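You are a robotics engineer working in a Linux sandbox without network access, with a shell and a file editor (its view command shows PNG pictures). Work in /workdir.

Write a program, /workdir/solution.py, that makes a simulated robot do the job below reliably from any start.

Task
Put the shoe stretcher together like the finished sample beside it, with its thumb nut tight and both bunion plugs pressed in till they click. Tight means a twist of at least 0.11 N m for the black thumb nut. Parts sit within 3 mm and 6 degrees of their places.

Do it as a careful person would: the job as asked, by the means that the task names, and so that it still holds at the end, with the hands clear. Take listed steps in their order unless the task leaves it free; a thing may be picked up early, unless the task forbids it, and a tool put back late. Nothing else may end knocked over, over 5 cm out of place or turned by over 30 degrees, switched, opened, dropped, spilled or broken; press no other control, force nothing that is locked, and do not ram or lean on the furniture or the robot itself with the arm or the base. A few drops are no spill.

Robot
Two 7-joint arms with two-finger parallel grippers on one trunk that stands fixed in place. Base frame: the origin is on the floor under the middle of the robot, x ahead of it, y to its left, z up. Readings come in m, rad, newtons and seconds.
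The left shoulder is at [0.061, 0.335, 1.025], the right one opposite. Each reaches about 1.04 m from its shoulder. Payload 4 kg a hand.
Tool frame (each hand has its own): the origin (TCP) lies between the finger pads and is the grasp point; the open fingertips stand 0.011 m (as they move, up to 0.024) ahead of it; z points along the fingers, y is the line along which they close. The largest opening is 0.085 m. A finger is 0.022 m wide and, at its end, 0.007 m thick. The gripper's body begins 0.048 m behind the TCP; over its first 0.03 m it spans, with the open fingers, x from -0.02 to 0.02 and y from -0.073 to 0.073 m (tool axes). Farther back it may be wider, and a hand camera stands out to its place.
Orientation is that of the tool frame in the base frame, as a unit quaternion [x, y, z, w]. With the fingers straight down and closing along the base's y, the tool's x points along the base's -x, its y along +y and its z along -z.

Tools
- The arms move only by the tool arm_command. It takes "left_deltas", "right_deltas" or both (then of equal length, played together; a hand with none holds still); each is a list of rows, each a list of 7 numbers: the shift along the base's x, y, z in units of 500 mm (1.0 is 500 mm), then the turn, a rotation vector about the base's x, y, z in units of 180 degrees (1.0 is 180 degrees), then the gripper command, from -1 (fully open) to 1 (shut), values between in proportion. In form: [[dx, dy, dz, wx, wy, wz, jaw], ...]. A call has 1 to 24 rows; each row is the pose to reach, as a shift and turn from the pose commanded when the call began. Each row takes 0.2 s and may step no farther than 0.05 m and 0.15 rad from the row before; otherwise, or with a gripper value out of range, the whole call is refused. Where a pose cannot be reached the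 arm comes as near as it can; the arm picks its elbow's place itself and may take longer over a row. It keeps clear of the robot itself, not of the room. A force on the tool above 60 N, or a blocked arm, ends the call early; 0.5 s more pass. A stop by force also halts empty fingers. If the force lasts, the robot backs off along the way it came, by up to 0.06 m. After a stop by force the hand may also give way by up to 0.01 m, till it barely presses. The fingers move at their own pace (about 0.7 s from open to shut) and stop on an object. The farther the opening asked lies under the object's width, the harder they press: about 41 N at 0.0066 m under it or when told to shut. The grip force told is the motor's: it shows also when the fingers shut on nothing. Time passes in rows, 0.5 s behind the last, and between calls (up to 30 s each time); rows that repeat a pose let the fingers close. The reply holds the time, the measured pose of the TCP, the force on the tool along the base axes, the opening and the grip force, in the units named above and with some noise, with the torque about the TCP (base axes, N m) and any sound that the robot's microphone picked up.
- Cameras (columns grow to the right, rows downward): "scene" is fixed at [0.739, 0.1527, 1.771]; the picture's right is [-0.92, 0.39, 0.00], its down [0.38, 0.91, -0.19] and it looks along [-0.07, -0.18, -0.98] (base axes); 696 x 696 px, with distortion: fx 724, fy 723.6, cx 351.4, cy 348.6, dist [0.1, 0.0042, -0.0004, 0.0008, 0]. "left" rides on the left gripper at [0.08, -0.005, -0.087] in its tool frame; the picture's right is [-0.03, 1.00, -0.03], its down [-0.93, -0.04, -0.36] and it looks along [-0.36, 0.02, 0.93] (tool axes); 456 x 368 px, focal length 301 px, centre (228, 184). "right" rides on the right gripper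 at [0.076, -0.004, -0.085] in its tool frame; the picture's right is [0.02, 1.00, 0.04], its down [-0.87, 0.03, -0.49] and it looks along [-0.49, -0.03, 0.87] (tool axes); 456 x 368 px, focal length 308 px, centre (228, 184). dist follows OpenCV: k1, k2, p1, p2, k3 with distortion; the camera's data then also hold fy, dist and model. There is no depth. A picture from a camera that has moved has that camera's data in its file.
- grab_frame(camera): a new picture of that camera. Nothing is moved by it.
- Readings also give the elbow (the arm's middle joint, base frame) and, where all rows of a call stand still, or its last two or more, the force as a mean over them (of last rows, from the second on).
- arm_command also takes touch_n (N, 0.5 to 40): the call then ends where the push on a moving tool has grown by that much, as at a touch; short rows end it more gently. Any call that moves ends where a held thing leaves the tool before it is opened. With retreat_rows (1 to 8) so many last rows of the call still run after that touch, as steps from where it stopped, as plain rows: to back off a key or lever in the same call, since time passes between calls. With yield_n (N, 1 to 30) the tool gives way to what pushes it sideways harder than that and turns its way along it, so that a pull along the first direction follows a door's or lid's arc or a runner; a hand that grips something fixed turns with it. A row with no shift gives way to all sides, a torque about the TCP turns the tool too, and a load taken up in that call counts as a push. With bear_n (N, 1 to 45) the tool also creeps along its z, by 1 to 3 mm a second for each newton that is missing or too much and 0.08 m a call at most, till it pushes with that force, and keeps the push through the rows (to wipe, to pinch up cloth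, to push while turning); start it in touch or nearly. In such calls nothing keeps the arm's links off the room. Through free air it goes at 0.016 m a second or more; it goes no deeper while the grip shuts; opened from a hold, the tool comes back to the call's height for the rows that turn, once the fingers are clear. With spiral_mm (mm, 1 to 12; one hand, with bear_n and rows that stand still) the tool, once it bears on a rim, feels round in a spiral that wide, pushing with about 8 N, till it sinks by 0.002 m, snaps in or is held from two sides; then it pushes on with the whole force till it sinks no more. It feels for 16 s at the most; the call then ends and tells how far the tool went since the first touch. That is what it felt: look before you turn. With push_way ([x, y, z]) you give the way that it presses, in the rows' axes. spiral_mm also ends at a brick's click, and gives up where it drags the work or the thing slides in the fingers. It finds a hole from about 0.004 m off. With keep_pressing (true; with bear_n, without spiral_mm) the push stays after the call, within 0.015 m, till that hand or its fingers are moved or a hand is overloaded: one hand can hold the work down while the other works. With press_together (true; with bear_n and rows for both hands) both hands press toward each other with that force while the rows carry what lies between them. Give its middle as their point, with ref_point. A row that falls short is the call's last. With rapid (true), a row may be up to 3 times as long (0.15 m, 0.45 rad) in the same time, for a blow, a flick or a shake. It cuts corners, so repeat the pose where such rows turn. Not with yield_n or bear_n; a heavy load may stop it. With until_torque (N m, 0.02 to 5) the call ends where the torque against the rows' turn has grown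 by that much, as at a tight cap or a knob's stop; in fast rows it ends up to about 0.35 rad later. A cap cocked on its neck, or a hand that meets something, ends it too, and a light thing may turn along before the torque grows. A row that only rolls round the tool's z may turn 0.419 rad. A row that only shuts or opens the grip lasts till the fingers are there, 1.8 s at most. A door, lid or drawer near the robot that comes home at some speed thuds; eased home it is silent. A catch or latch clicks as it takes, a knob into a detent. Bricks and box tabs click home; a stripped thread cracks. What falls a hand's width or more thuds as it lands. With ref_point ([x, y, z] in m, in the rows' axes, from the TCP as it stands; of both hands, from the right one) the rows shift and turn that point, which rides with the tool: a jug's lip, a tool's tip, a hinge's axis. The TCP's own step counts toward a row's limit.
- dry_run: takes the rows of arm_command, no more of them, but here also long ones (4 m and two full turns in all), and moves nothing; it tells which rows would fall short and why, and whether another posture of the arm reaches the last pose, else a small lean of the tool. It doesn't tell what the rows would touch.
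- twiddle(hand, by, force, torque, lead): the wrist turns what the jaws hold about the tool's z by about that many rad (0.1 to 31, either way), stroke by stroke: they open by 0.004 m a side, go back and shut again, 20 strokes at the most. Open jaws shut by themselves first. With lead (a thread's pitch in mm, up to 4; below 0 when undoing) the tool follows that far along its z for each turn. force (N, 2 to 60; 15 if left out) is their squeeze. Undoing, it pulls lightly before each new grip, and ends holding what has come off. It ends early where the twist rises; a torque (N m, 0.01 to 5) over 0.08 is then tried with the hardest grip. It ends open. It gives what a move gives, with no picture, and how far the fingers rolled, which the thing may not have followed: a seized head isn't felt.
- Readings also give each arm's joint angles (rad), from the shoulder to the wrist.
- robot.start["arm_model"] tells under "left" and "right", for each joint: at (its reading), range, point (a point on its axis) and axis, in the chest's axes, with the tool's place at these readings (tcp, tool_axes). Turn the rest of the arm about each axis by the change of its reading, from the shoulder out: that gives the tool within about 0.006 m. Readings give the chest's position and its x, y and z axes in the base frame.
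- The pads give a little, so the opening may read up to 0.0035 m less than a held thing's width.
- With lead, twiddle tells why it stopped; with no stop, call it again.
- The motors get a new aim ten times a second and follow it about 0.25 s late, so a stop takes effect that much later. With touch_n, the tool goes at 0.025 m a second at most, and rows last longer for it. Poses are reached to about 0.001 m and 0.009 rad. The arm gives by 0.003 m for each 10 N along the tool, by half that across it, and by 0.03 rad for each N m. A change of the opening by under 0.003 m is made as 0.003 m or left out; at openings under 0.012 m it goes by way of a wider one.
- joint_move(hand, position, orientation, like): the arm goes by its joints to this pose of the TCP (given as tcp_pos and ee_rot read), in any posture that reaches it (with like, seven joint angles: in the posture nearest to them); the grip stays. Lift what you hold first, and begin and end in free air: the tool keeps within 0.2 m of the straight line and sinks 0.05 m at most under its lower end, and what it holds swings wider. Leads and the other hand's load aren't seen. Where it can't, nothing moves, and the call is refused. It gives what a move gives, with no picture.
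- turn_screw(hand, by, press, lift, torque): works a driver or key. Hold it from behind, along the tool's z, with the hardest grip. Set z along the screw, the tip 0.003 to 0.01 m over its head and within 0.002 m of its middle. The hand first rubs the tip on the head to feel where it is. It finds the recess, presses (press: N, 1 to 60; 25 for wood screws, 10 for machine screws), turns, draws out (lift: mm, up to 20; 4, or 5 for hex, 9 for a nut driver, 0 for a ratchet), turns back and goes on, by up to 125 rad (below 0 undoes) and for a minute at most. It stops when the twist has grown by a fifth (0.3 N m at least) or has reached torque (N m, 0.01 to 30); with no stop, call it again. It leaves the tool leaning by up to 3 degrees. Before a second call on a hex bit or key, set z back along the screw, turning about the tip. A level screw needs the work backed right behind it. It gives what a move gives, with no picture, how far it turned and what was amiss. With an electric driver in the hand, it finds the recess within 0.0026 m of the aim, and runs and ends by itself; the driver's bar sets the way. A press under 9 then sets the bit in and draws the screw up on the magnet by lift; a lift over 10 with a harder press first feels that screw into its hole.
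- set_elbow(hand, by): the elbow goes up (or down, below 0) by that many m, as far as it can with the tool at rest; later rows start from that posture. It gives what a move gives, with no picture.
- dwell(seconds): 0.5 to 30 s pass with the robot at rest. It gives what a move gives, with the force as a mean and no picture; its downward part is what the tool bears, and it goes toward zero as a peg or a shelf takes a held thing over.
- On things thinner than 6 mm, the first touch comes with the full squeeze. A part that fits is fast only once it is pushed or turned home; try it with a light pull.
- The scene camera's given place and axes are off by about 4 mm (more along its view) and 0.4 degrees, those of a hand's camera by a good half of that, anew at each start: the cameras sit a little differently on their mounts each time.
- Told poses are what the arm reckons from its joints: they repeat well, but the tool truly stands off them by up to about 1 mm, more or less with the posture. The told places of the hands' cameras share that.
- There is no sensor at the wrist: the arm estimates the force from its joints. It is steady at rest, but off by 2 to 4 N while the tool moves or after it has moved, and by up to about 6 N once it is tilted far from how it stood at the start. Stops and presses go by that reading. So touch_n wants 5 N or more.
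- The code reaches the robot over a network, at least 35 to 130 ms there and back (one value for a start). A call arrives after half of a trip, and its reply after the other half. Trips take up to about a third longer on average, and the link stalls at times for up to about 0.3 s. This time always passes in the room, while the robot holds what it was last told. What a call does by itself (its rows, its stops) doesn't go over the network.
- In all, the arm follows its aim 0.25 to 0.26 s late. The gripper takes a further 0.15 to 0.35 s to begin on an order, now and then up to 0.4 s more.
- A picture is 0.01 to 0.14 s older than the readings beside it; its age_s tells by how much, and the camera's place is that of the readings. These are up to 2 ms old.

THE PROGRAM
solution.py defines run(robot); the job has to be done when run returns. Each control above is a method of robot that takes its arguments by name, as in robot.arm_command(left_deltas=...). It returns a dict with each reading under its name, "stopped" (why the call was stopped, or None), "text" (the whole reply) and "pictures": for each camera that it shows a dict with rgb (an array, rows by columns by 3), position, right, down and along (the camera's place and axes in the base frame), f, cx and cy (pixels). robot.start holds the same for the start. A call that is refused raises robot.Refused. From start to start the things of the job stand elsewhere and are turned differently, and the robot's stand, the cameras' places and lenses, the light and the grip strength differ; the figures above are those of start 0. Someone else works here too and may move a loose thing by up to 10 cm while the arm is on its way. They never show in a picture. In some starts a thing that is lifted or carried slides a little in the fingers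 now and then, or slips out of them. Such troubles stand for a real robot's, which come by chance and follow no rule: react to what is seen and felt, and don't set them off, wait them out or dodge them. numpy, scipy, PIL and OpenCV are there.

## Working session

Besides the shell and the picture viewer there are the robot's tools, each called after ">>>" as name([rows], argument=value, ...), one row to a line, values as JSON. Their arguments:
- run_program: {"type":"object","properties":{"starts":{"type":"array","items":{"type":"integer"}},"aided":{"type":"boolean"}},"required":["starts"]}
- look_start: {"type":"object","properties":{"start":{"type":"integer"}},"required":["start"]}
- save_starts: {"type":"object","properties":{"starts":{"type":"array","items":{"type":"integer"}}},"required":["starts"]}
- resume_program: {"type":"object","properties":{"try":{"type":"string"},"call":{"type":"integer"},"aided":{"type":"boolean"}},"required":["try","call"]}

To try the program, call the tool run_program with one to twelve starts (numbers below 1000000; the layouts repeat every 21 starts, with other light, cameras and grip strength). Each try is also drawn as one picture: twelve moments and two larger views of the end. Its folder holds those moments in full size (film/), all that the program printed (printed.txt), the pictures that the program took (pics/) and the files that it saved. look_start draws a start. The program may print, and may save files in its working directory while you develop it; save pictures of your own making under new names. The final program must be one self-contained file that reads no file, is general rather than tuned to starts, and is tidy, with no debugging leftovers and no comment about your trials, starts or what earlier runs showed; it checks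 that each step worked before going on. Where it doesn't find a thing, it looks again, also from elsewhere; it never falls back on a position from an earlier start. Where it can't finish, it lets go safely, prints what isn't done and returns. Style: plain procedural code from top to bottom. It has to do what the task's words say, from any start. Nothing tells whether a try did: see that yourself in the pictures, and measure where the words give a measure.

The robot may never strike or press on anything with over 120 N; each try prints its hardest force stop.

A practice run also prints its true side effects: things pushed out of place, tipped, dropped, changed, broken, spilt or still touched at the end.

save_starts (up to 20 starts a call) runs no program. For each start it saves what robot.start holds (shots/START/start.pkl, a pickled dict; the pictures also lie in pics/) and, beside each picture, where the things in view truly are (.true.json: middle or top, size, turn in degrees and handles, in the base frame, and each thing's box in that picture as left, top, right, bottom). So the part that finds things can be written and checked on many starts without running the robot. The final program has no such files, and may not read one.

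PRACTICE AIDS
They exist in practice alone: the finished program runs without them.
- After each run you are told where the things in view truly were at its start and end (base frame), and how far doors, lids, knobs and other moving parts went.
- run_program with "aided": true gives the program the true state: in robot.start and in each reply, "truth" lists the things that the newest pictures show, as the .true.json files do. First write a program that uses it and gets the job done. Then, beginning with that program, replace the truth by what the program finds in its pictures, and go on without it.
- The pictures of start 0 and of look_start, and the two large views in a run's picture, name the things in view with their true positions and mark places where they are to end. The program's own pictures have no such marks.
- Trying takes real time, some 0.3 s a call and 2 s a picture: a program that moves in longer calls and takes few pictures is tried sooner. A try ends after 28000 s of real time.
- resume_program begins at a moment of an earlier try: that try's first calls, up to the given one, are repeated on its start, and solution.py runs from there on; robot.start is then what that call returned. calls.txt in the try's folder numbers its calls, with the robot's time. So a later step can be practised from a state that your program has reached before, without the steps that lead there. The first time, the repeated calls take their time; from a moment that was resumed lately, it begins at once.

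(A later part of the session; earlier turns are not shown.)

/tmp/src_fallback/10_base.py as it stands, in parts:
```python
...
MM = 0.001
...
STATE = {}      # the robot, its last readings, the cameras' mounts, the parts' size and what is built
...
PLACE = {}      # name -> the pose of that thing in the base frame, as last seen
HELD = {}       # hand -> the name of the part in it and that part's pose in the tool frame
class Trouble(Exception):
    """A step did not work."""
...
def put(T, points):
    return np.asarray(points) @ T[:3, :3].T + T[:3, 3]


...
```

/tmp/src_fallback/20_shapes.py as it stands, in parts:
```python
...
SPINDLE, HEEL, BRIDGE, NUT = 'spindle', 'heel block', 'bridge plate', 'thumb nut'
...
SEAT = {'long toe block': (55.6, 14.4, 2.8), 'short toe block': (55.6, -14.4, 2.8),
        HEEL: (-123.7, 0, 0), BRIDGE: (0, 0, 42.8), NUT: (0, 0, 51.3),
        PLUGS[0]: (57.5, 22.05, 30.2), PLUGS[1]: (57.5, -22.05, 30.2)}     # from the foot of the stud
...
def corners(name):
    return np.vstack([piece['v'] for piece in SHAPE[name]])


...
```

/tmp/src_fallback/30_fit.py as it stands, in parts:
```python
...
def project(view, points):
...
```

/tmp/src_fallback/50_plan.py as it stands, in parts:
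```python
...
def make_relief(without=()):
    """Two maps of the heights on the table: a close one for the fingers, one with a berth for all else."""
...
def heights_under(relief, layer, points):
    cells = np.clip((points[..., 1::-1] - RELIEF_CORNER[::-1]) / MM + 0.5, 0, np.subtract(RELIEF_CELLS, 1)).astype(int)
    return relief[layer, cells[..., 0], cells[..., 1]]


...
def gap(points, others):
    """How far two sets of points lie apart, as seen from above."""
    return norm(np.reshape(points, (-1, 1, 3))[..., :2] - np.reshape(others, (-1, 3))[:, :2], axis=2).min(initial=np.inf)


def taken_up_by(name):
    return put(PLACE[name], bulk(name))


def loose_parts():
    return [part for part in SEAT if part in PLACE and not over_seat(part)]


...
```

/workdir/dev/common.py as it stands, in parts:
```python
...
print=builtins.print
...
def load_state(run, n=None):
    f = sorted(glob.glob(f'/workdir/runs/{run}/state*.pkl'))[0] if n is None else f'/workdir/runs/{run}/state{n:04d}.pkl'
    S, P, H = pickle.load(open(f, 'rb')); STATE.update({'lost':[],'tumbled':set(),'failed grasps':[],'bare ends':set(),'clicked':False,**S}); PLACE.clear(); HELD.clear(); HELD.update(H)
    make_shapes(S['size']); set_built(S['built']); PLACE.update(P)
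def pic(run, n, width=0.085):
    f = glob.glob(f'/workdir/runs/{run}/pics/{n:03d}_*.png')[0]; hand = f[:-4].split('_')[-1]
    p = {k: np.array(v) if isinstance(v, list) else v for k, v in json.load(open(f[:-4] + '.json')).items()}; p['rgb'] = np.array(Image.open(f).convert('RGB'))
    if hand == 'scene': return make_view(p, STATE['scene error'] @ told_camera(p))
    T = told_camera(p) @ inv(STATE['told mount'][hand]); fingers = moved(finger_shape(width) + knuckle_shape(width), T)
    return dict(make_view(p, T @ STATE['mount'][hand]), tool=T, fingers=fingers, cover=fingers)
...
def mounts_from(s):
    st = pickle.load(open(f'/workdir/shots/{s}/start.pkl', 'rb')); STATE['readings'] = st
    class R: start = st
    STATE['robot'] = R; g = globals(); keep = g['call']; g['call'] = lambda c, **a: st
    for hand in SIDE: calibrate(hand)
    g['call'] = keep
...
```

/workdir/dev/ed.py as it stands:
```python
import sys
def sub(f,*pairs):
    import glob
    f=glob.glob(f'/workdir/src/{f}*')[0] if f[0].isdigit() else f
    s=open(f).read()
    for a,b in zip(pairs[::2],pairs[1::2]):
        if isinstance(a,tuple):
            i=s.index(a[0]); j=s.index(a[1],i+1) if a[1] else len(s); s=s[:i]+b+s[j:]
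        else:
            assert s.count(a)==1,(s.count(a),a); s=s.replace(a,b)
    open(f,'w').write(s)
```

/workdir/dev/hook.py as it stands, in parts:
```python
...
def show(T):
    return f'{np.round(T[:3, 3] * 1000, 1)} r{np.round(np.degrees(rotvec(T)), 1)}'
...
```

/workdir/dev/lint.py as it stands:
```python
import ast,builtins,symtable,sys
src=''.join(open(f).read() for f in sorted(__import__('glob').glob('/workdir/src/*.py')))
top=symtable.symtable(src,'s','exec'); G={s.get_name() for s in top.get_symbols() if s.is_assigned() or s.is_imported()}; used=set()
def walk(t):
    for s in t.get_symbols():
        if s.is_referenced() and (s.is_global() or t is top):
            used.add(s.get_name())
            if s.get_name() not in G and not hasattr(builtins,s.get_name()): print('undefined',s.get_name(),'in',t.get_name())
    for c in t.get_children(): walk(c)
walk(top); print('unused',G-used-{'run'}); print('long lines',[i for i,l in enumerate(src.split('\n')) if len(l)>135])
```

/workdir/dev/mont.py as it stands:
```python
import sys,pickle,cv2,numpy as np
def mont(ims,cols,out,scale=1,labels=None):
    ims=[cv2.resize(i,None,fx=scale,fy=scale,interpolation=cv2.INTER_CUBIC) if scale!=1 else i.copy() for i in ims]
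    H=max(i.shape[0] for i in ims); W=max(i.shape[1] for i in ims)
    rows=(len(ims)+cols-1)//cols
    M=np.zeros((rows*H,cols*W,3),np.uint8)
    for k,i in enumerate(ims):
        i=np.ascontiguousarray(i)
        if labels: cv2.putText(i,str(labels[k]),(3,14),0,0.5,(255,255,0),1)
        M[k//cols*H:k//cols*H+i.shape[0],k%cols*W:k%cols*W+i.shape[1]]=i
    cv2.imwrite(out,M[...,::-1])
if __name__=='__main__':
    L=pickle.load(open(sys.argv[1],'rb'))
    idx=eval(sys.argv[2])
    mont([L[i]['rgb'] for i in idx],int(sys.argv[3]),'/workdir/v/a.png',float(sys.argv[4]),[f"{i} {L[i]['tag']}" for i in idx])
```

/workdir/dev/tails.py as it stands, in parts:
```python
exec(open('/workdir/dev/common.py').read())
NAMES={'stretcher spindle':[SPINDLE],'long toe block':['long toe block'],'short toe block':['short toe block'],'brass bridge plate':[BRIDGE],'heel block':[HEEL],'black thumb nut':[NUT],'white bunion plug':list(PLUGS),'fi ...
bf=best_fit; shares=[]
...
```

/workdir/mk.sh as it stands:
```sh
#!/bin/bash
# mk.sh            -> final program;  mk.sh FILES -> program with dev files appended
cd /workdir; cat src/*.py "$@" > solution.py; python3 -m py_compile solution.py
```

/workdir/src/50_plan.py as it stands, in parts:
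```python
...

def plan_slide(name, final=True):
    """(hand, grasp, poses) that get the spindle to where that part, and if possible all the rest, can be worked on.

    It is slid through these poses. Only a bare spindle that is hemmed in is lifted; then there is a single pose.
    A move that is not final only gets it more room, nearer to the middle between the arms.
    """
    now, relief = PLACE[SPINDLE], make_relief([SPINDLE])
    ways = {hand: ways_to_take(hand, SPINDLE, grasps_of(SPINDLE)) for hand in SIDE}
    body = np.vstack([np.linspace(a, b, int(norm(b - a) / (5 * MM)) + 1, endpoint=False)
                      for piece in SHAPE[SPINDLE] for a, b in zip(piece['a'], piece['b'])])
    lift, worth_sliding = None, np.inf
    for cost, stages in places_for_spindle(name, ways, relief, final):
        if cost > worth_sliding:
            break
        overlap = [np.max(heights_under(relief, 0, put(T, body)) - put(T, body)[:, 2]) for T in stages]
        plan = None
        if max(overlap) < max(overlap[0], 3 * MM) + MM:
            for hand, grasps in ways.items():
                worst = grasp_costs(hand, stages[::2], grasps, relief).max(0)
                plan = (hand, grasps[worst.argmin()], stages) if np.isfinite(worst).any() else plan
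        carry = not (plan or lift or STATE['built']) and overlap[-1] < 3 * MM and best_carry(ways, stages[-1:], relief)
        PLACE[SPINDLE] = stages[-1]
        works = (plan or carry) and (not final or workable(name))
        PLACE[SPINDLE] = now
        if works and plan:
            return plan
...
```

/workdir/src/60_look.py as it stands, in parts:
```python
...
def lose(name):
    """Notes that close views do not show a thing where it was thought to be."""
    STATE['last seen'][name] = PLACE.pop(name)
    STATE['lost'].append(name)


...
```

View /workdir/v/a.png

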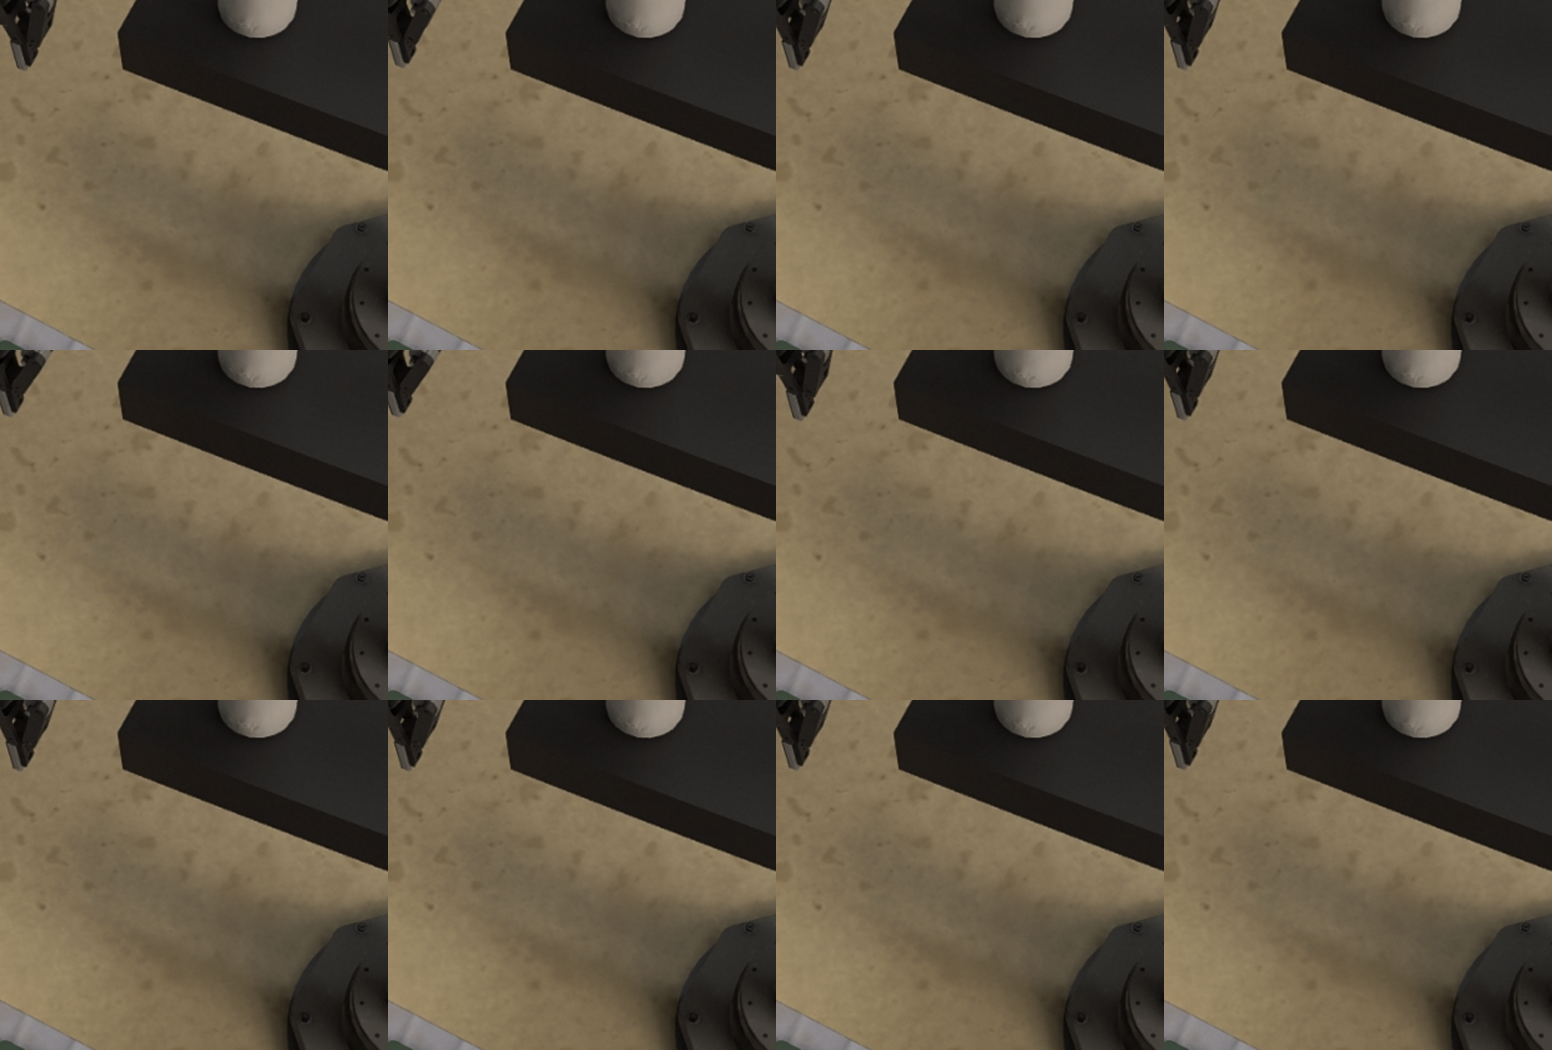

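```bash
cd /workdir && python3 - <<'E'
exec(open('dev/common.py').read())
run='064_start800017'; load_state(run,22)
u=project(pic(run,80),np.array([0.7,-0.15,0.73])).astype(int); print(u)
ims=[np.array(Image.open(f'/workdir/runs/{run}/pics/{n:03d}_scene.png').convert('RGB'))[u[1]-110:u[1]+110,max(u[0]-160,0):u[0]+160] for n in (80,131,175,217,262,309,353,395,436,456,497,661)]
mont(ims,4,'/workdir/v/a.png',1.2)
E
```

```text
[301 461]
```

View /workdir/v/a.png

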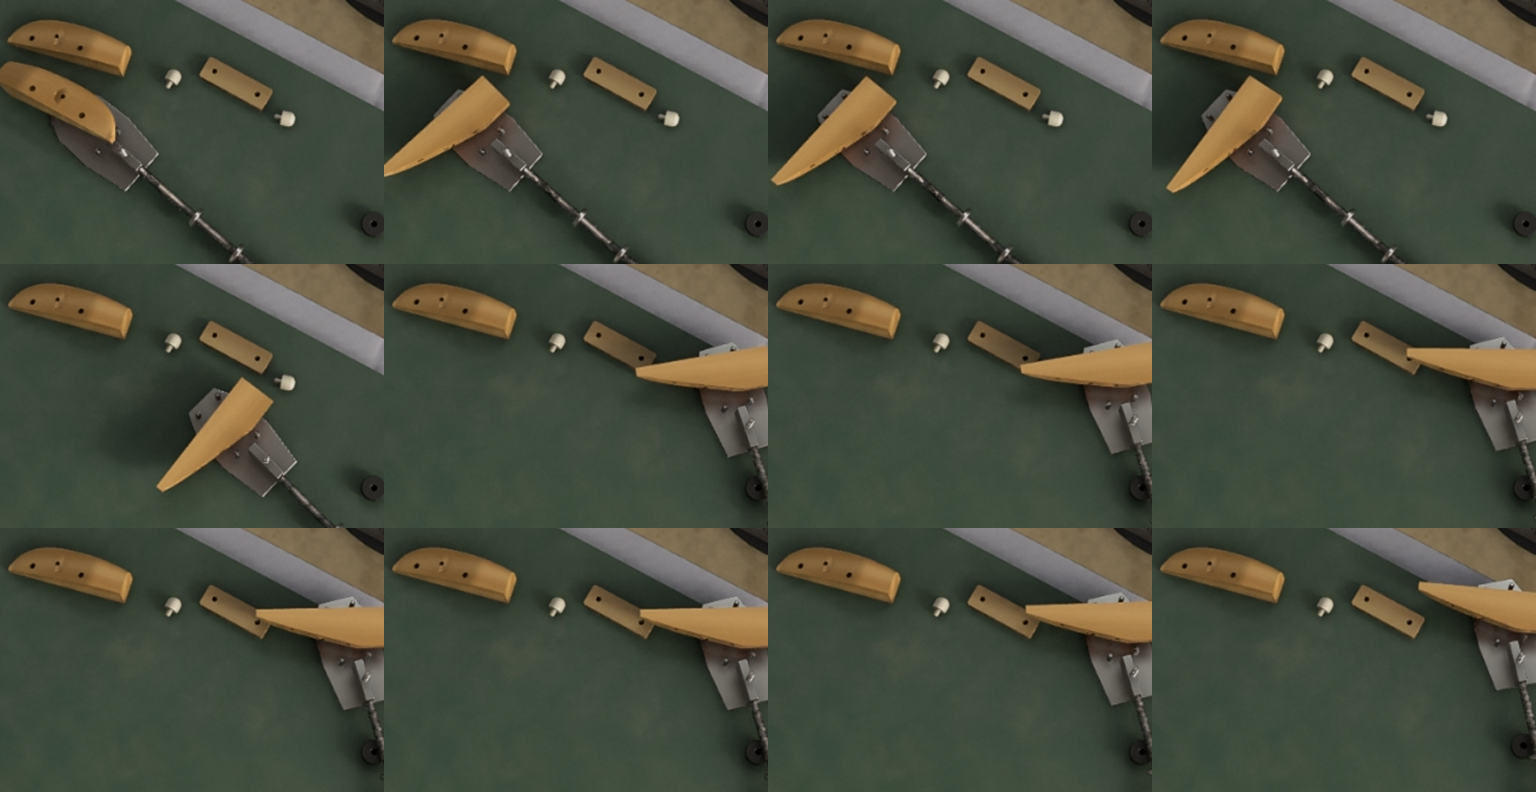

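```bash
cd /workdir && cat > /tmp/t7.py <<'E'
exec(open('dev/common.py').read())
run='064_start800017'; N='long toe block'
load_state(run,110); mounts_from(800017)
for k in range(3):
    t=time.time(); plan=plan_slide(N)
    if not plan: print('none',time.time()-t); break
    st=plan[2]; print(len(st),show(PLACE[SPINDLE]),'->',show(st[-1]),round(time.time()-t,1),{p[:6]:round(1000*min(gap(taken_up_by(p),put(T,corners(SPINDLE))) for T in st)) for p in loose_parts()})
    PLACE[N]=st[-1]@inv(PLACE[SPINDLE])@PLACE[N]; PLACE[SPINDLE]=st[-1]
E
python3 /tmp/t7.py
cat > /tmp/e4.py <<'E'
exec(open('dev/ed.py').read())
sub('50','''def plan_slide(name, final=True):''','''def overlaps(points, poses, relief):
    """How deep the points of a thing lie in the relief at each of its poses."""
    return [np.max(heights_under(relief, 0, put(T, points)) - put(T, points)[:, 2]) for T in poses]


def never_grows(overlap):
    return max(overlap) < max(overlap[0], 3 * MM) + MM


def plan_slide(name, final=True):''',
'''    lift, worth_sliding = None, np.inf
''','''    riders = [part for part in SEAT if part in PLACE and gap(taken_up_by(part), put(now, body[::2])) < 2 * MM]
    laden, rest = np.vstack([body] + [put(inv(now), taken_up_by(part)) for part in riders]), make_relief([SPINDLE] + riders)
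    lift, worth_sliding = None, np.inf
''',
'''        overlap = [np.max(heights_under(relief, 0, put(T, body)) - put(T, body)[:, 2]) for T in stages]
        plan = None
        if max(overlap) < max(overlap[0], 3 * MM) + MM:
''','''        overlap, plan = overlaps(body, stages, relief), None
        if never_grows(overlap) and never_grows(overlaps(laden, stages, rest)):
''')
E
python3 /tmp/e4.py; python3 /tmp/t7.py; cat dev/mc2.py | head -60
```

```text
21 [ 751.8 -202.3  726.6] r[  -0.    -0.  -105.7] -> [730.3 -55.  726.6] r[  -0.    -0.  -111.4] 2.1 {'long t': 0, 'short ': 29, 'heel b': 79, 'bridge': 108, 'thumb ': 37, 'first ': 27, 'second': 19}
21 [730.3 -55.  726.6] r[  -0.    -0.  -111.4] -> [657.6  23.4 726.6] r[  -0.   -0. -140.] 2.1 {'long t': 0, 'short ': 105, 'heel b': 75, 'bridge': 17, 'thumb ': 15, 'first ': 1, 'second': 47}
1 [657.6  23.4 726.6] r[  -0.   -0. -140.] -> [ 747.9 -213.4  726.6] r[  -0.    -0.  -111.4] 2.1 {'long t': 114, 'short ': 18, 'heel b': 213, 'bridge': 176, 'thumb ': 106, 'first ': 122, 'second': 55}
21 [ 751.8 -202.3  726.6] r[  -0.    -0.  -105.7] -> [730.3 -55.  726.6] r[  -0.    -0.  -111.4] 2.1 {'long t': 0, 'short ': 29, 'heel b': 79, 'bridge': 108, 'thumb ': 37, 'first ': 27, 'second': 19}
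1 [730.3 -55.  726.6] r[  -0.    -0.  -111.4] -> [657.6  23.4 726.6] r[  -0.   -0. -140.] 2.2 {'long t': 57, 'short ': 203, 'heel b': 75, 'bridge': 17, 'thumb ': 22, 'first ': 27, 'second': 138}
1 [657.6  23.4 726.6] r[  -0.   -0. -140.] -> [ 747.9 -213.4  726.6] r[  -0.    -0.  -111.4] 2.2 {'long t': 114, 'short ': 18, 'heel b': 213, 'bridge': 176, 'thumb ': 106, 'first ': 122, 'second': 55}
exec(open('/workdir/dev/mc.py').read())
FACES={HEEL:[('down',turn(x=PI)),('front',turn(y=PI/2)),('side',turn(x=PI/2)),('side2',turn(x=-PI/2))]}
def drop2(name,rng,face):
    relief=make_relief([name]); a,b=middle(name,PLACE[name]),(PLACE[SPINDLE]@seat(name))[:3,3]
    for _ in range(400):
        p=a+rng.uniform()*(b-a)+rng.normal(0,0.03,3)
        T=shift(*p[:2],ground(p))@turn(z=rng.uniform(0,6.3))@resting(name,face); pts=outline(name,T)
        if np.max(heights_under(relief,0,pts)-pts[:,2])<1.2*MM and heights_under(relief,0,pts).max()<ground(p)+2*MM: PLACE[name]=T; return True
for seed in eval(sys.argv[1]):
    rng,run,_=setup(seed); log=[]; t=time.time(); res=None
    if not set(SEAT)<=set(PLACE): continue
    tag,face=FACES[HEEL][rng.integers(4)]
    for name in BLOCKS:
        if name==HEEL: log.append('d'*bool(drop2(name,rng,face)))
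        res=sim_step(name,log)
        if res:
            os.makedirs(f'/workdir/runs/mc{seed}',exist_ok=True); pickle.dump((dict(STATE),dict(PLACE),{}),open(f'/workdir/runs/mc{seed}/state0000.pkl','wb')); break
    print(seed,run,tag,''.join(log),'FAIL '+name+' '+res if res else 'ok',round(time.time()-t),flush=True)
```

```bash
cd /workdir && tail -25 dev/mc.py; (timeout 500 python3 dev/mc.py "range(0,60,2)" > /tmp/mca.txt 2>&1 & timeout 500 python3 dev/mc.py "range(1,60,2)" > /tmp/mcb.txt 2>&1; wait); cat /tmp/mca.txt /tmp/mcb.txt | awk '{print $4}' | sort | uniq -c; grep -h "FAIL\|Error" /tmp/mca.txt /tmp/mcb.txt
```

```text
            last=T
        if last is not None and k<19: PLACE[name]=last; return True
def setup(seed):
    rng=np.random.default_rng(seed); run=runs[seed%len(runs)]; load_state(run); STATE['bare ends']|={-1}
    seen={};taken=set()
    for l in open(f'/workdir/runs/{run}/dev.txt'):
        m=re.match(r'\s*measure\(([a-z ]+)\) -> \(\[(.*?)\] r\[(.*?)\]',l)
        if m and m[1] not in taken and m[1] in (NUT,BRIDGE,HEEL,*PLUGS): seen[m[1]]=shift(*np.array(m[2].split(),float)*MM)@turn(*np.radians(np.array(m[3].split(),float)))
        m=re.match(r'\s*take\(\w+, ([a-z ]+)',l)
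        if m: taken.add(m[1])
    for k,T in seen.items():
        if apart(T,PLACE.get(k,T))<0.03: PLACE[k]=T
    if seed>=10000: return rng,run,[BRIDGE,NUT,*PLUGS][rng.integers(4)]
    return rng,run,[SPINDLE,SPINDLE,SPINDLE,*SEAT,'long toe block','short toe block'][rng.integers(12)]
if sys.argv[0].endswith('mc.py'):
  for seed in eval(sys.argv[1]):
    rng,run,thing=setup(seed); log=[]; t=time.time(); res=None
    if not set(SEAT)<=set(PLACE): continue
    for name in SEAT:
        if thing==SPINDLE and not STATE['built']: displace(thing,rng)
        if name==thing: log.append('d'*bool(drop(name,rng)))
        res=sim_step(name,log)
        if res:
            os.makedirs(f'/workdir/runs/mc{seed}',exist_ok=True); pickle.dump((dict(STATE),dict(PLACE),{}),open(f'/workdir/runs/mc{seed}/state0000.pkl','wb')); break
    print(seed,run,thing,''.join(log),'FAIL '+name+' '+res if res else 'ok',round(time.time()-t),flush=True)
      2 ......R.
      1 .....R..
      2 ....S..R.
      1 ..L..S...
      1 L.....L.R.
      1 L.S...S...
      1 R.R....R.SL.
      2 S......R.
      1 S.....R..
      1 SL.....R..
      1 SR.R....R.SL.
      3 block
      4 nut
      7 plate
     11 plug
     21 toe
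```

```bash
cd /workdir && cat /tmp/mca.txt /tmp/mcb.txt | grep -c " ok "; ./mk.sh dev/hook.py dev/trace.py
```

```text
60
```

>>> run_program(starts=[800017,810001,810002,810003,810004,810005,810006,810007])

```text
start 800017: the program ran to its end; ended at 1727 s after 948 calls; force stops 0; side effects: none; picture: runs/068_start800017/film.png
truly, at the start (base frame, m): stretcher spindle middle [0.746, -0.082, 0.758], turned -105.0 degrees; long toe block middle [0.762, -0.333, 0.746], turned 61.0 degrees; short toe block middle [0.663, -0.312, 0.746], turned -82.0 degrees; brass bridge plate middle [0.643, 0.095, 0.731], turned 176.0 degrees; heel block middle [0.695, 0.202, 0.751], turned 44.0 degrees; black thumb nut middle [0.709, 0.054, 0.733], turned -84.0 degrees; white bunion plug middle [0.652, -0.069, 0.734], turned 151.0 degrees; white bunion plug middle [0.657, -0.189, 0.734], turned -132.0 degrees
truly, at the end (base frame, m): stretcher spindle middle [0.732, -0.162, 0.758], turned -87.0 degrees; long toe block middle [0.762, -0.272, 0.75], turned -87.0 degrees; short toe block middle [0.714, -0.269, 0.75], turned -87.0 degrees; brass bridge plate middle [0.735, -0.223, 0.774], turned 92.0 degrees; heel block middle [0.73, -0.102, 0.751], turned -87.0 degrees; black thumb nut middle [0.735, -0.223, 0.785], turned 157.0 degrees; white bunion plug middle [0.76, -0.278, 0.76], turned -174.0 degrees; white bunion plug middle [0.717, -0.28, 0.76], turned -174.0 degrees
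truly, parts that move: white left trainer tongue turns from 0 (shut) to 150 (open) degrees: 132 at the start, 132 to 132 on the way, 132 at the end
long toe block: the long toe block has slipped out of the right hand
thumb nut: the thumb nut has slipped out of the right hand
thumb nut: the thumb nut has slipped out of the right hand
thumb nut: the thumb nut has slid in the fingers
The shoe stretcher is put together.
END calls 945 clock 1727.4 real 1517

start 810001: the program ran to its end; ended at 1602 s after 851 calls; force stops 0; side effects: none; picture: runs/068_start810001/film.png
truly, at the start (base frame, m): stretcher spindle middle [0.699, 0.021, 0.754], turned -85.0 degrees; long toe block middle [0.654, -0.255, 0.742], turned -165.0 degrees; short toe block middle [0.777, -0.234, 0.742], turned -63.0 degrees; brass bridge plate middle [0.563, 0.169, 0.727], turned 177.0 degrees; heel block middle [0.525, 0.111, 0.747], turned 122.0 degrees; black thumb nut middle [0.542, -0.032, 0.729], turned 46.0 degrees; white bunion plug middle [0.609, -0.02, 0.73], turned 35.0 degrees; white bunion plug middle [0.508, -0.071, 0.719], turned 17.0 degrees; stretcher work board middle [0.687, 0.022, 0.722], turned -86.0 degrees; finished sample stretcher middle [0.795, 0.221, 0.756], turned -86.0 degrees
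truly, at the end (base frame, m): stretcher spindle middle [0.679, -0.091, 0.754], turned -91.0 degrees; long toe block middle [0.702, -0.203, 0.746], turned -90.0 degrees; short toe block middle [0.654, -0.198, 0.746], turned -91.0 degrees; brass bridge plate middle [0.678, -0.153, 0.77], turned 90.0 degrees; heel block middle [0.679, -0.029, 0.747], turned -91.0 degrees; black thumb nut middle [0.678, -0.153, 0.781], turned -173.0 degrees; white bunion plug middle [0.7, -0.21, 0.757], turned -94.0 degrees; white bunion plug middle [0.656, -0.209, 0.757], turned 77.0 degrees
truly, parts that move: white left trainer tongue turns from 0 (shut) to 150 (open) degrees: 130.7 at the start, 130.7 to 130.7 on the way, 130.7 at the end
second plug: the second plug has slipped out of the right hand
The shoe stretcher is put together.
END calls 850 clock 1601.8 real 1424

start 810002: the program ran to its end; ended at 1383 s after 766 calls; force stops 0; side effects: none; picture: runs/068_start810002/film.png
truly, at the start (base frame, m): stretcher spindle middle [0.713, -0.03, 0.769], turned -78.0 degrees; long toe block middle [0.742, -0.344, 0.757], turned -155.0 degrees; short toe block middle [0.608, -0.314, 0.757], turned 105.0 degrees; brass bridge plate middle [0.604, 0.127, 0.74], turned -161.0 degrees; heel block middle [0.719, 0.192, 0.762], turned 166.0 degrees; black thumb nut middle [0.541, -0.008, 0.743], turned 149.0 degrees; white bunion plug middle [0.617, -0.065, 0.744], turned 135.0 degrees; white bunion plug middle [0.533, -0.216, 0.744], turned -28.0 degrees; stretcher work board middle [0.71, -0.036, 0.735], turned -94.0 degrees; finished sample stretcher middle [0.849, 0.154, 0.77], turned -94.0 degrees
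truly, at the end (base frame, m): stretcher spindle middle [0.671, -0.088, 0.769], turned -89.0 degrees; long toe block middle [0.698, -0.204, 0.761], turned -89.0 degrees; short toe block middle [0.647, -0.201, 0.761], turned -89.0 degrees; brass bridge plate middle [0.672, -0.152, 0.786], turned 92.0 degrees; heel block middle [0.67, -0.025, 0.762], turned -89.0 degrees; black thumb nut middle [0.672, -0.152, 0.797], turned -72.0 degrees; white bunion plug middle [0.695, -0.211, 0.772], turned -117.0 degrees; white bunion plug middle [0.65, -0.212, 0.771], turned -140.0 degrees
truly, parts that move: white left trainer tongue turns from 0 (shut) to 150 (open) degrees: 132.3 at the start, 132.3 to 132.3 on the way, 132.3 at the end
The shoe stretcher is put together.
END calls 766 clock 1382.6 real 1282

start 810003: the program ran to its end; ended at 1590 s after 898 calls; force stops 0; side effects: none; picture: runs/068_start810003/film.png
truly, at the start (base frame, m): stretcher spindle middle [0.668, -0.046, 0.76], turned -93.0 degrees; long toe block middle [0.581, -0.292, 0.748], turned -104.0 degrees; short toe block middle [0.696, -0.297, 0.748], turned 85.0 degrees; brass bridge plate middle [0.537, 0.145, 0.732], turned -30.0 degrees; heel block middle [0.629, 0.269, 0.752], turned -27.0 degrees; black thumb nut middle [0.593, 0.015, 0.734], turned -89.0 degrees; white bunion plug middle [0.473, -0.056, 0.724], turned 55.0 degrees; white bunion plug middle [0.488, -0.17, 0.735], turned -169.0 degrees; stretcher work board middle [0.66, -0.003, 0.727], turned -94.0 degrees
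truly, at the end (base frame, m): stretcher spindle middle [0.67, -0.048, 0.76], turned -93.0 degrees; long toe block middle [0.689, -0.161, 0.751], turned -93.0 degrees; short toe block middle [0.641, -0.154, 0.751], turned -93.0 degrees; brass bridge plate middle [0.667, -0.109, 0.776], turned -93.0 degrees; heel block middle [0.672, 0.014, 0.752], turned -92.0 degrees; black thumb nut middle [0.667, -0.109, 0.787], turned 89.0 degrees; white bunion plug middle [0.642, -0.165, 0.762], turned -178.0 degrees; white bunion plug middle [0.686, -0.167, 0.762], turned -51.0 degrees
truly, parts that move: white left trainer tongue turns from 0 (shut) to 150 (open) degrees: 136.9 at the start, 136.9 to 136.9 on the way, 136.9 at the end
long toe block: the long toe block has slipped out of the right hand
first plug: the first plug has slipped out of the right hand
The shoe stretcher is put together.
END calls 896 clock 1589.7 real 1430

start 810004: the program ran to its end; ended at 1329 s after 704 calls; force stops 0; side effects: none; picture: runs/068_start810004/film.png
truly, at the start (base frame, m): stretcher spindle middle [0.684, 0.067, 0.764], turned -98.0 degrees; long toe block middle [0.652, -0.172, 0.752], turned 91.0 degrees; short toe block middle [0.751, -0.179, 0.752], turned 45.0 degrees; brass bridge plate middle [0.57, 0.198, 0.737], turned 179.0 degrees; heel block middle [0.587, 0.4, 0.757], turned 94.0 degrees; black thumb nut middle [0.529, 0.113, 0.739], turned -75.0 degrees; white bunion plug middle [0.6, 0.044, 0.74], turned -79.0 degrees; white bunion plug middle [0.552, -0.02, 0.74], turned 139.0 degrees; stretcher work board middle [0.693, 0.083, 0.732], turned -86.0 degrees; finished sample stretcher middle [0.799, 0.279, 0.765],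 turned -86.0 degrees
truly, at the end (base frame, m): stretcher spindle middle [0.683, 0.068, 0.764], turned -99.0 degrees; long toe block middle [0.69, -0.044, 0.756], turned -99.0 degrees; short toe block middle [0.643, -0.033, 0.756], turned -99.0 degrees; brass bridge plate middle [0.674, 0.009, 0.78], turned -99.0 degrees; heel block middle [0.692, 0.127, 0.757], turned -99.0 degrees; black thumb nut middle [0.674, 0.008, 0.791], turned 170.0 degrees; white bunion plug middle [0.644, -0.044, 0.766], turned -141.0 degrees; white bunion plug middle [0.687, -0.051, 0.766], turned -43.0 degrees
truly, parts that move: white left trainer tongue turns from 0 (shut) to 150 (open) degrees: 108.6 at the start, 108.6 to 108.6 on the way, 108.6 at the end
The shoe stretcher is put together.
END calls 704 clock 1329.3 real 1242

start 810005: the program ran to its end; ended at 1320 s after 723 calls; force stops 0; side effects: none; picture: runs/068_start810005/film.png
truly, at the start (base frame, m): stretcher spindle middle [0.678, 0.003, 0.756], turned -92.0 degrees; long toe block middle [0.76, -0.278, 0.744], turned -53.0 degrees; short toe block middle [0.648, -0.242, 0.744], turned 134.0 degrees; brass bridge plate middle [0.552, 0.156, 0.728], turned 168.0 degrees; heel block middle [0.594, 0.046, 0.749], turned -16.0 degrees; black thumb nut middle [0.518, -0.001, 0.73], turned 4.0 degrees; white bunion plug middle [0.547, -0.076, 0.731], turned 90.0 degrees; white bunion plug middle [0.552, -0.113, 0.731], turned -96.0 degrees; stretcher work board middle [0.684, 0.021, 0.723], turned -86.0 degrees; finished sample stretcher middle [0.79, 0.223, 0.757], turned -86.0 degrees
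truly, at the end (base frame, m): stretcher spindle middle [0.68, 0.002, 0.756], turned -92.0 degrees; long toe block middle [0.701, -0.112, 0.748], turned -92.0 degrees; short toe block middle [0.652, -0.106, 0.748], turned -92.0 degrees; brass bridge plate middle [0.678, -0.06, 0.772], turned 88.0 degrees; heel block middle [0.682, 0.063, 0.749], turned -91.0 degrees; black thumb nut middle [0.678, -0.061, 0.783], turned 126.0 degrees; white bunion plug middle [0.654, -0.117, 0.759], turned -149.0 degrees; white bunion plug middle [0.698, -0.119, 0.759], turned -162.0 degrees
truly, parts that move: white left trainer tongue turns from 0 (shut) to 150 (open) degrees: 108.6 at the start, 108.6 to 108.6 on the way, 108.6 at the end
The shoe stretcher is put together.
END calls 723 clock 1320.3 real 1252

start 810006: the program ran to its end; ended at 1360 s after 777 calls; force stops 0; side effects: none; picture: runs/068_start810006/film.png
truly, at the start (base frame, m): stretcher spindle middle [0.672, 0.044, 0.772], turned -96.0 degrees; long toe block middle [0.684, -0.265, 0.761], turned 148.0 degrees; short toe block middle [0.569, -0.243, 0.761], turned 45.0 degrees; brass bridge plate middle [0.586, 0.136, 0.745], turned -36.0 degrees; heel block middle [0.672, 0.295, 0.765], turned 164.0 degrees; black thumb nut middle [0.516, 0.027, 0.748], turned 94.0 degrees; white bunion plug middle [0.522, -0.132, 0.749], turned 72.0 degrees; white bunion plug middle [0.635, -0.162, 0.749], turned -73.0 degrees; stretcher work board middle [0.67, 0.014, 0.74], turned -94.0 degrees
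truly, at the end (base frame, m): stretcher spindle middle [0.673, 0.049, 0.772], turned -97.0 degrees; long toe block middle [0.683, -0.064, 0.765], turned -96.0 degrees; short toe block middle [0.637, -0.054, 0.765], turned -97.0 degrees; brass bridge plate middle [0.666, -0.012, 0.788], turned -97.0 degrees; heel block middle [0.679, 0.108, 0.765], turned -97.0 degrees; black thumb nut middle [0.665, -0.012, 0.799], turned -95.0 degrees; white bunion plug middle [0.637, -0.065, 0.775], turned -140.0 degrees; white bunion plug middle [0.68, -0.07, 0.775], turned -154.0 degrees
truly, parts that move: white left trainer tongue turns from 0 (shut) to 150 (open) degrees: 130.6 at the start, 130.6 to 130.6 on the way, 130.6 at the end
short toe block: the short toe block has slid in the fingers
The shoe stretcher is put together.
END calls 777 clock 1360.0 real 1286

start 810007: the program ran to its end; ended at 1529 s after 889 calls; force stops 0; side effects: none; picture: runs/068_start810007/film.png
truly, at the start (base frame, m): stretcher spindle middle [0.689, 0.086, 0.762], turned -75.0 degrees; long toe block middle [0.651, -0.169, 0.751], turned -13.0 degrees; short toe block middle [0.772, -0.161, 0.751], turned 71.0 degrees; brass bridge plate middle [0.558, 0.209, 0.735], turned -155.0 degrees; heel block middle [0.619, 0.294, 0.755], turned 11.0 degrees; black thumb nut middle [0.515, 0.165, 0.738], turned -144.0 degrees; white bunion plug middle [0.499, 0.064, 0.727], turned 30.0 degrees; white bunion plug middle [0.611, -0.033, 0.739], turned -145.0 degrees; stretcher work board middle [0.673, 0.113, 0.73], turned -84.0 degrees; finished sample stretcher middle [0.771, 0.311, 0.763], turned -84.0 degrees
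truly, at the end (base frame, m): stretcher spindle middle [0.681, -0.055, 0.762], turned -95.0 degrees; long toe block middle [0.695, -0.166, 0.754], turned -94.0 degrees; short toe block middle [0.648, -0.157, 0.754], turned -95.0 degrees; brass bridge plate middle [0.675, -0.114, 0.778], turned 86.0 degrees; heel block middle [0.685, 0.004, 0.755], turned -95.0 degrees; black thumb nut middle [0.675, -0.115, 0.789], turned -109.0 degrees; white bunion plug middle [0.649, -0.168, 0.765], turned -106.0 degrees; white bunion plug middle [0.692, -0.172, 0.764], turned -165.0 degrees
truly, parts that move: white left trainer tongue turns from 0 (shut) to 150 (open) degrees: 143.5 at the start, 143.5 to 143.5 on the way, 143.5 at the end
heel block: the heel block has slid in the fingers
The shoe stretcher is put together.
END calls 889 clock 1529.4 real 1374
```

```bash
cd /workdir && cat > /tmp/res3.py <<'E'

_aim3, _done3 = aim, set()
def aim(hand, *a):
    name = HELD[hand][0]
    if name not in _done3 and name in ('long toe block', HEEL, NUT, 'first plug'):
        _done3.add(name); lose(SPINDLE); raise Trouble('TEST the spindle has been moved')
    return _aim3(hand, *a)
_sa3 = set_aside
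def set_aside(hand):
    _sa3(hand); builtins.print('set aside; spindle found:', SPINDLE in PLACE, show(inv(STATE['last seen'][SPINDLE]) @ PLACE[SPINDLE]) if SPINDLE in PLACE else '')
E
./mk.sh dev/hook.py dev/trace.py /tmp/res3.py
```

```text
(no output)
```

>>> run_program(starts=[810008,810009,810010,810011])

```text
start 810008: the program ran to its end; ended at 1797 s after 993 calls; force stops 0; side effects: none; picture: runs/069_start810008/film.png
truly, at the start (base frame, m): stretcher spindle middle [0.685, -0.043, 0.756], turned -106.0 degrees; long toe block middle [0.593, -0.273, 0.744], turned 124.0 degrees; short toe block middle [0.732, -0.291, 0.744], turned -88.0 degrees; brass bridge plate middle [0.56, 0.11, 0.728], turned -24.0 degrees; heel block middle [0.64, 0.237, 0.749], turned -19.0 degrees; black thumb nut middle [0.492, 0.112, 0.719], turned -175.0 degrees; white bunion plug middle [0.576, -0.031, 0.732], turned 66.0 degrees; white bunion plug middle [0.511, -0.174, 0.732], turned -157.0 degrees; stretcher work board middle [0.672, -0.021, 0.723], turned -94.0 degrees; finished sample stretcher middle [0.806, 0.165, 0.758], turned -94.0 degrees
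truly, at the end (base frame, m): stretcher spindle middle [0.66, -0.102, 0.756], turned -95.0 degrees; long toe block middle [0.676, -0.217, 0.748], turned -95.0 degrees; short toe block middle [0.627, -0.208, 0.748], turned -95.0 degrees; brass bridge plate middle [0.656, -0.164, 0.773], turned -95.0 degrees; heel block middle [0.665, -0.039, 0.749], turned -94.0 degrees; black thumb nut middle [0.655, -0.164, 0.784], turned 176.0 degrees; white bunion plug middle [0.673, -0.224, 0.759], turned -165.0 degrees; white bunion plug middle [0.629, -0.22, 0.759], turned 124.0 degrees
truly, parts that move: white left trainer tongue turns from 0 (shut) to 150 (open) degrees: 101.8 at the start, 101.8 to 101.8 on the way, 101.8 at the end
set aside; spindle found: True [ 0.   0.1 -0. ] r[-0.   0.  -0.1]
set aside; spindle found: True [ 0.2  0.3 -0.5] r[-0.   0.  -0.4]
set aside; spindle found: True [ 0.2 -0.2 -0.3] r[-0.   0.  -0.6]
set aside; spindle found: True [ 0.7  0.8 -1.1] r[-0.   0.  -0.2]
long toe block: TEST the spindle has been moved
heel block: TEST the spindle has been moved
thumb nut: TEST the spindle has been moved
first plug: TEST the spindle has been moved
The shoe stretcher is put together.
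END calls 993 clock 1796.5 real 1637

start 810009: the program ran to its end; ended at 1669 s after 953 calls; force stops 0; side effects: none; picture: runs/069_start810009/film.png
truly, at the start (base frame, m): stretcher spindle middle [0.684, -0.015, 0.765], turned -99.0 degrees; long toe block middle [0.618, -0.277, 0.753], turned 62.0 degrees; short toe block middle [0.746, -0.253, 0.753], turned -24.0 degrees; brass bridge plate middle [0.548, 0.14, 0.737], turned -179.0 degrees; heel block middle [0.59, 0.282, 0.758], turned -131.0 degrees; black thumb nut middle [0.508, 0.007, 0.739], turned -124.0 degrees; white bunion plug middle [0.615, -0.111, 0.74], turned -131.0 degrees; white bunion plug middle [0.521, -0.191, 0.74], turned 56.0 degrees; stretcher work board middle [0.675, 0.012, 0.732], turned -86.0 degrees
truly, at the end (base frame, m): stretcher spindle middle [0.665, 0.089, 0.765], turned -99.0 degrees; long toe block middle [0.671, -0.028, 0.757], turned -99.0 degrees; short toe block middle [0.623, -0.016, 0.757], turned -99.0 degrees; brass bridge plate middle [0.654, 0.027, 0.782], turned -101.0 degrees; heel block middle [0.674, 0.152, 0.758], turned -99.0 degrees; black thumb nut middle [0.655, 0.027, 0.793], turned 137.0 degrees; white bunion plug middle [0.624, -0.028, 0.768], turned -48.0 degrees; white bunion plug middle [0.668, -0.035, 0.768], turned -26.0 degrees
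truly, parts that move: white left trainer tongue turns from 0 (shut) to 150 (open) degrees: 139.3 at the start, 139.3 to 139.3 on the way, 139.3 at the end
set aside; spindle found: True [0. 0. 0.] r[ 0.  0. -0.]
set aside; spindle found: True [ 1.1  0.3 -2.1] r[-0.   0.  -0.7]
set aside; spindle found: True [ 0.9  0.1 -2.3] r[-0.   0.  -0.3]
set aside; spindle found: True [ 0.3  0.4 -1.6] r[ 0.   0.  -0.3]
long toe block: TEST the spindle has been moved
heel block: TEST the spindle has been moved
thumb nut: TEST the spindle has been moved
first plug: TEST the spindle has been moved
The shoe stretcher is put together.
END calls 953 clock 1668.5 real 1644

start 810010: the program ran to its end; ended at 1809 s after 1036 calls; force stops 0; side effects: none; picture: runs/069_start810010/film.png
truly, at the start (base frame, m): stretcher spindle middle [0.666, -0.103, 0.769], turned -89.0 degrees; long toe block middle [0.674, -0.363, 0.757], turned 160.0 degrees; short toe block middle [0.551, -0.366, 0.757], turned 101.0 degrees; brass bridge plate middle [0.558, 0.038, 0.742], turned -174.0 degrees; heel block middle [0.607, 0.156, 0.762], turned -177.0 degrees; black thumb nut middle [0.526, -0.076, 0.744], turned 1.0 degrees; white bunion plug middle [0.468, -0.111, 0.734], turned 122.0 degrees; white bunion plug middle [0.458, -0.211, 0.734], turned 71.0 degrees; stretcher work board middle [0.661, -0.092, 0.737], turned -96.0 degrees; finished sample stretcher middle [0.798, 0.084, 0.77], turned -96.0 degrees
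truly, at the end (base frame, m): stretcher spindle middle [0.667, -0.102, 0.769], turned -89.0 degrees; long toe block middle [0.692, -0.212, 0.761], turned -88.0 degrees; short toe block middle [0.645, -0.208, 0.761], turned -89.0 degrees; brass bridge plate middle [0.667, -0.162, 0.785], turned 91.0 degrees; heel block middle [0.665, -0.042, 0.762], turned -89.0 degrees; black thumb nut middle [0.668, -0.162, 0.796], turned -29.0 degrees; white bunion plug middle [0.69, -0.218, 0.772], turned -131.0 degrees; white bunion plug middle [0.647, -0.219, 0.771], turned -162.0 degrees
truly, parts that move: white left trainer tongue turns from 0 (shut) to 150 (open) degrees: 114.5 at the start, 114.5 to 114.5 on the way, 114.5 at the end
set aside; spindle found: True [-0.   0.3 -0. ] r[-0.   0.  -0.4]
set aside; spindle found: True [ 0.   0.2 -1.1] r[-0.   0.  -0.2]
set aside; spindle found: True [ 0.1  1.  -1.1] r[-0.   0.   0.1]
set aside; spindle found: True [ 0.   1.3 -0.9] r[-0.   0.  -0.1]
long toe block: TEST the spindle has been moved
short toe block: the short toe block has been moved
heel block: TEST the spindle has been moved
thumb nut: TEST the spindle has been moved
first plug: TEST the spindle has been moved
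second plug: the right arm fell short
The shoe stretcher is put together.
END calls 1036 clock 1809.5 real 1612

start 810011: the program ran to its end; ended at 1747 s after 1002 calls; force stops 0; side effects: none; picture: runs/069_start810011/film.png
truly, at the start (base frame, m): stretcher spindle middle [0.756, -0.183, 0.76], turned -99.0 degrees; long toe block middle [0.765, -0.422, 0.748], turned 58.0 degrees; short toe block middle [0.657, -0.415, 0.748], turned 27.0 degrees; brass bridge plate middle [0.667, 0.022, 0.732], turned 172.0 degrees; heel block middle [0.748, 0.122, 0.753], turned -33.0 degrees; black thumb nut middle [0.579, -0.097, 0.723], turned 124.0 degrees; white bunion plug middle [0.598, -0.136, 0.736], turned -87.0 degrees; white bunion plug middle [0.562, -0.255, 0.724], turned -133.0 degrees
truly, at the end (base frame, m): stretcher spindle middle [0.695, -0.184, 0.76], turned -93.0 degrees; long toe block middle [0.714, -0.298, 0.752], turned -92.0 degrees; short toe block middle [0.666, -0.291, 0.752], turned -93.0 degrees; brass bridge plate middle [0.693, -0.246, 0.776], turned 87.0 degrees; heel block middle [0.698, -0.123, 0.753], turned -93.0 degrees; black thumb nut middle [0.692, -0.246, 0.787], turned 148.0 degrees; white bunion plug middle [0.712, -0.305, 0.763], turned -162.0 degrees; white bunion plug middle [0.668, -0.302, 0.763], turned -108.0 degrees
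truly, parts that move: white left trainer tongue turns from 0 (shut) to 150 (open) degrees: 117.1 at the start, 117.1 to 117.1 on the way, 117.1 at the end
set aside; spindle found: True [-0. -0. -0.] r[-0.  -0.   0.1]
set aside; spindle found: True [-0.   0.1 -0.6] r[-0.  0. -0.]
set aside; spindle found: True [ 0.4  0.4 -1.1] r[-0.   0.  -0.3]
set aside; spindle found: True [ 0.7  0.4 -1.4] r[-0.   0.  -0.1]
long toe block: TEST the spindle has been moved
heel block: TEST the spindle has been moved
bridge plate: the bridge plate has been moved
thumb nut: TEST the spindle has been moved
first plug: TEST the spindle has been moved
The shoe stretcher is put together.
END calls 1002 clock 1747.4 real 1612
```

```bash
cd /workdir && ./mk.sh; python3 dev/lint.py; diff /tmp/fallback.py solution.py; md5sum solution.py
```

```text
unused set()
long lines []
1227a1228,1236
> def overlaps(points, poses, relief):
>     """How deep the points of a thing lie in the relief at each of its poses."""
>     return [np.max(heights_under(relief, 0, put(T, points)) - put(T, points)[:, 2]) for T in poses]
> 
> 
> def never_grows(overlap):
>     return max(overlap) < max(overlap[0], 3 * MM) + MM
> 
> 
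1237a1247,1248
>     riders = [part for part in SEAT if part in PLACE and gap(taken_up_by(part), put(now, body[::2])) < 2 * MM]
>     laden, rest = np.vstack([body] + [put(inv(now), taken_up_by(part)) for part in riders]), make_relief([SPINDLE] + riders)
1242,1244c1253,1254
<         overlap = [np.max(heights_under(relief, 0, put(T, body)) - put(T, body)[:, 2]) for T in stages]
<         plan = None
<         if max(overlap) < max(overlap[0], 3 * MM) + MM:
---
>         overlap, plan = overlaps(body, stages, relief), None
>         if never_grows(overlap) and never_grows(overlaps(laden, stages, rest)):
1277c1287,1292
<     """How well a thing at that pose has to show from close by. A white plug is faint on the cloth beside the board."""
---
>     """How well a thing at that pose has to show from close by.
> 
>     A white plug is faint on the cloth beside the board, and a spindle that is lost time and again is taken to be faint, too.
>     """
>     if name == SPINDLE:
>         return LEAST_SHARE[name] - 0.05 * np.clip(STATE['lost'].count(name) - 1, 0, 2)
1280a1296,1301
> def lose(name):
>     """Notes that close views do not show a thing where it was thought to be."""
>     STATE['last seen'][name] = PLACE.pop(name)
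>     STATE['lost'].append(name)
> 
> 
1391c1412
<     doubtful = []
---
>     doubtful, known = [], [*PLACE, *STATE['built'], *(name for name, _ in HELD.values())]
1393c1414
<         if name in PLACE or name in STATE['built'] or name not in (SAMPLE, SPINDLE) and SAMPLE not in PLACE:
---
>         if name in known or name not in (SAMPLE, SPINDLE) and SAMPLE not in PLACE:
1505c1526
<         STATE['last seen'][name] = PLACE.pop(name)
---
>         lose(name)
1549c1570,1571
<     if share < LEAST_SHARE[SPINDLE]:
---
>     if share < least_share(SPINDLE, seen):
>         STATE['lost'].append(SPINDLE)
1580c1602,1603
<     views, T, least = covered(views, besides(SPINDLE)), PLACE[SPINDLE], LEAST_SHARE[SPINDLE] - 0.05
---
>     views, T = covered(views, besides(SPINDLE)), PLACE[SPINDLE]
>     least = least_share(SPINDLE, T) - 0.05
1593c1616
<         STATE['last seen'][SPINDLE] = PLACE.pop(SPINDLE)
---
>         lose(SPINDLE)
1626c1649
<         STATE['last seen'][name] = PLACE.pop(name)
---
>         lose(name)
1673,1674c1696,1700
<     width = grip(hand, max(grasp['width'] - 0.014, 0))
<     if abs(width + 1.5 * MM - grasp['width']) > (4 if grasp['square'] else 9) * MM:
---
>     # Taken just as it lies, a tapering block may be much thinner between the pads than it is over all.
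>     wider = (4 if grasp['square'] else 9) * MM
>     thinner = grasp['width'] / 2 if name in TOES and not grasp['square'] else wider
>     width = grip(hand, max(grasp['width'] - max(thinner + 5 * MM, 0.014), 0))
>     if not -thinner < width + 1.5 * MM - grasp['width'] < wider:
2071c2097,2100
<     """Lays the held part on a free spot, if it can on its usual face."""
---
>     """Lays the held part on a free spot, if it can on its usual face.
> 
>     A spindle that has been moved is looked for first; if it does not show, the spot is far from where it was.
>     """
2073,2074c2102,2109
<     origin = STATE['taken at'] @ hold
<     carry = plan_stopover(name, usual_face(name), origin, as_held(hand)) or plan_stopover(name, origin, origin, as_held(hand))
---
>     origin, carry, rooms = STATE['taken at'] @ hold, None, [()]
>     if SPINDLE not in PLACE:
>         travel(hand, shift(z=0.07) @ STATE['taken at'])
>         note_missing(scene_view())
>     if SPINDLE not in PLACE:
>         rooms.insert(0, put(STATE['last seen'][SPINDLE], footprint(corners(SPINDLE), 0.02)))
>     for room, face in itertools.product(rooms, (usual_face(name), origin)):
>         carry = carry or plan_stopover(name, face, origin, as_held(hand), room=room)
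2098c2133
<     for _ in range(16):
---
>     for _ in range(20):
2115c2150
<                   'failed grasps': [], 'bare ends': set(), 'clicked': False})
---
>                   'lost': [], 'failed grasps': [], 'bare ends': set(), 'clicked': False})
6fa020dc10004d1a194328f10519610e  solution.py
```

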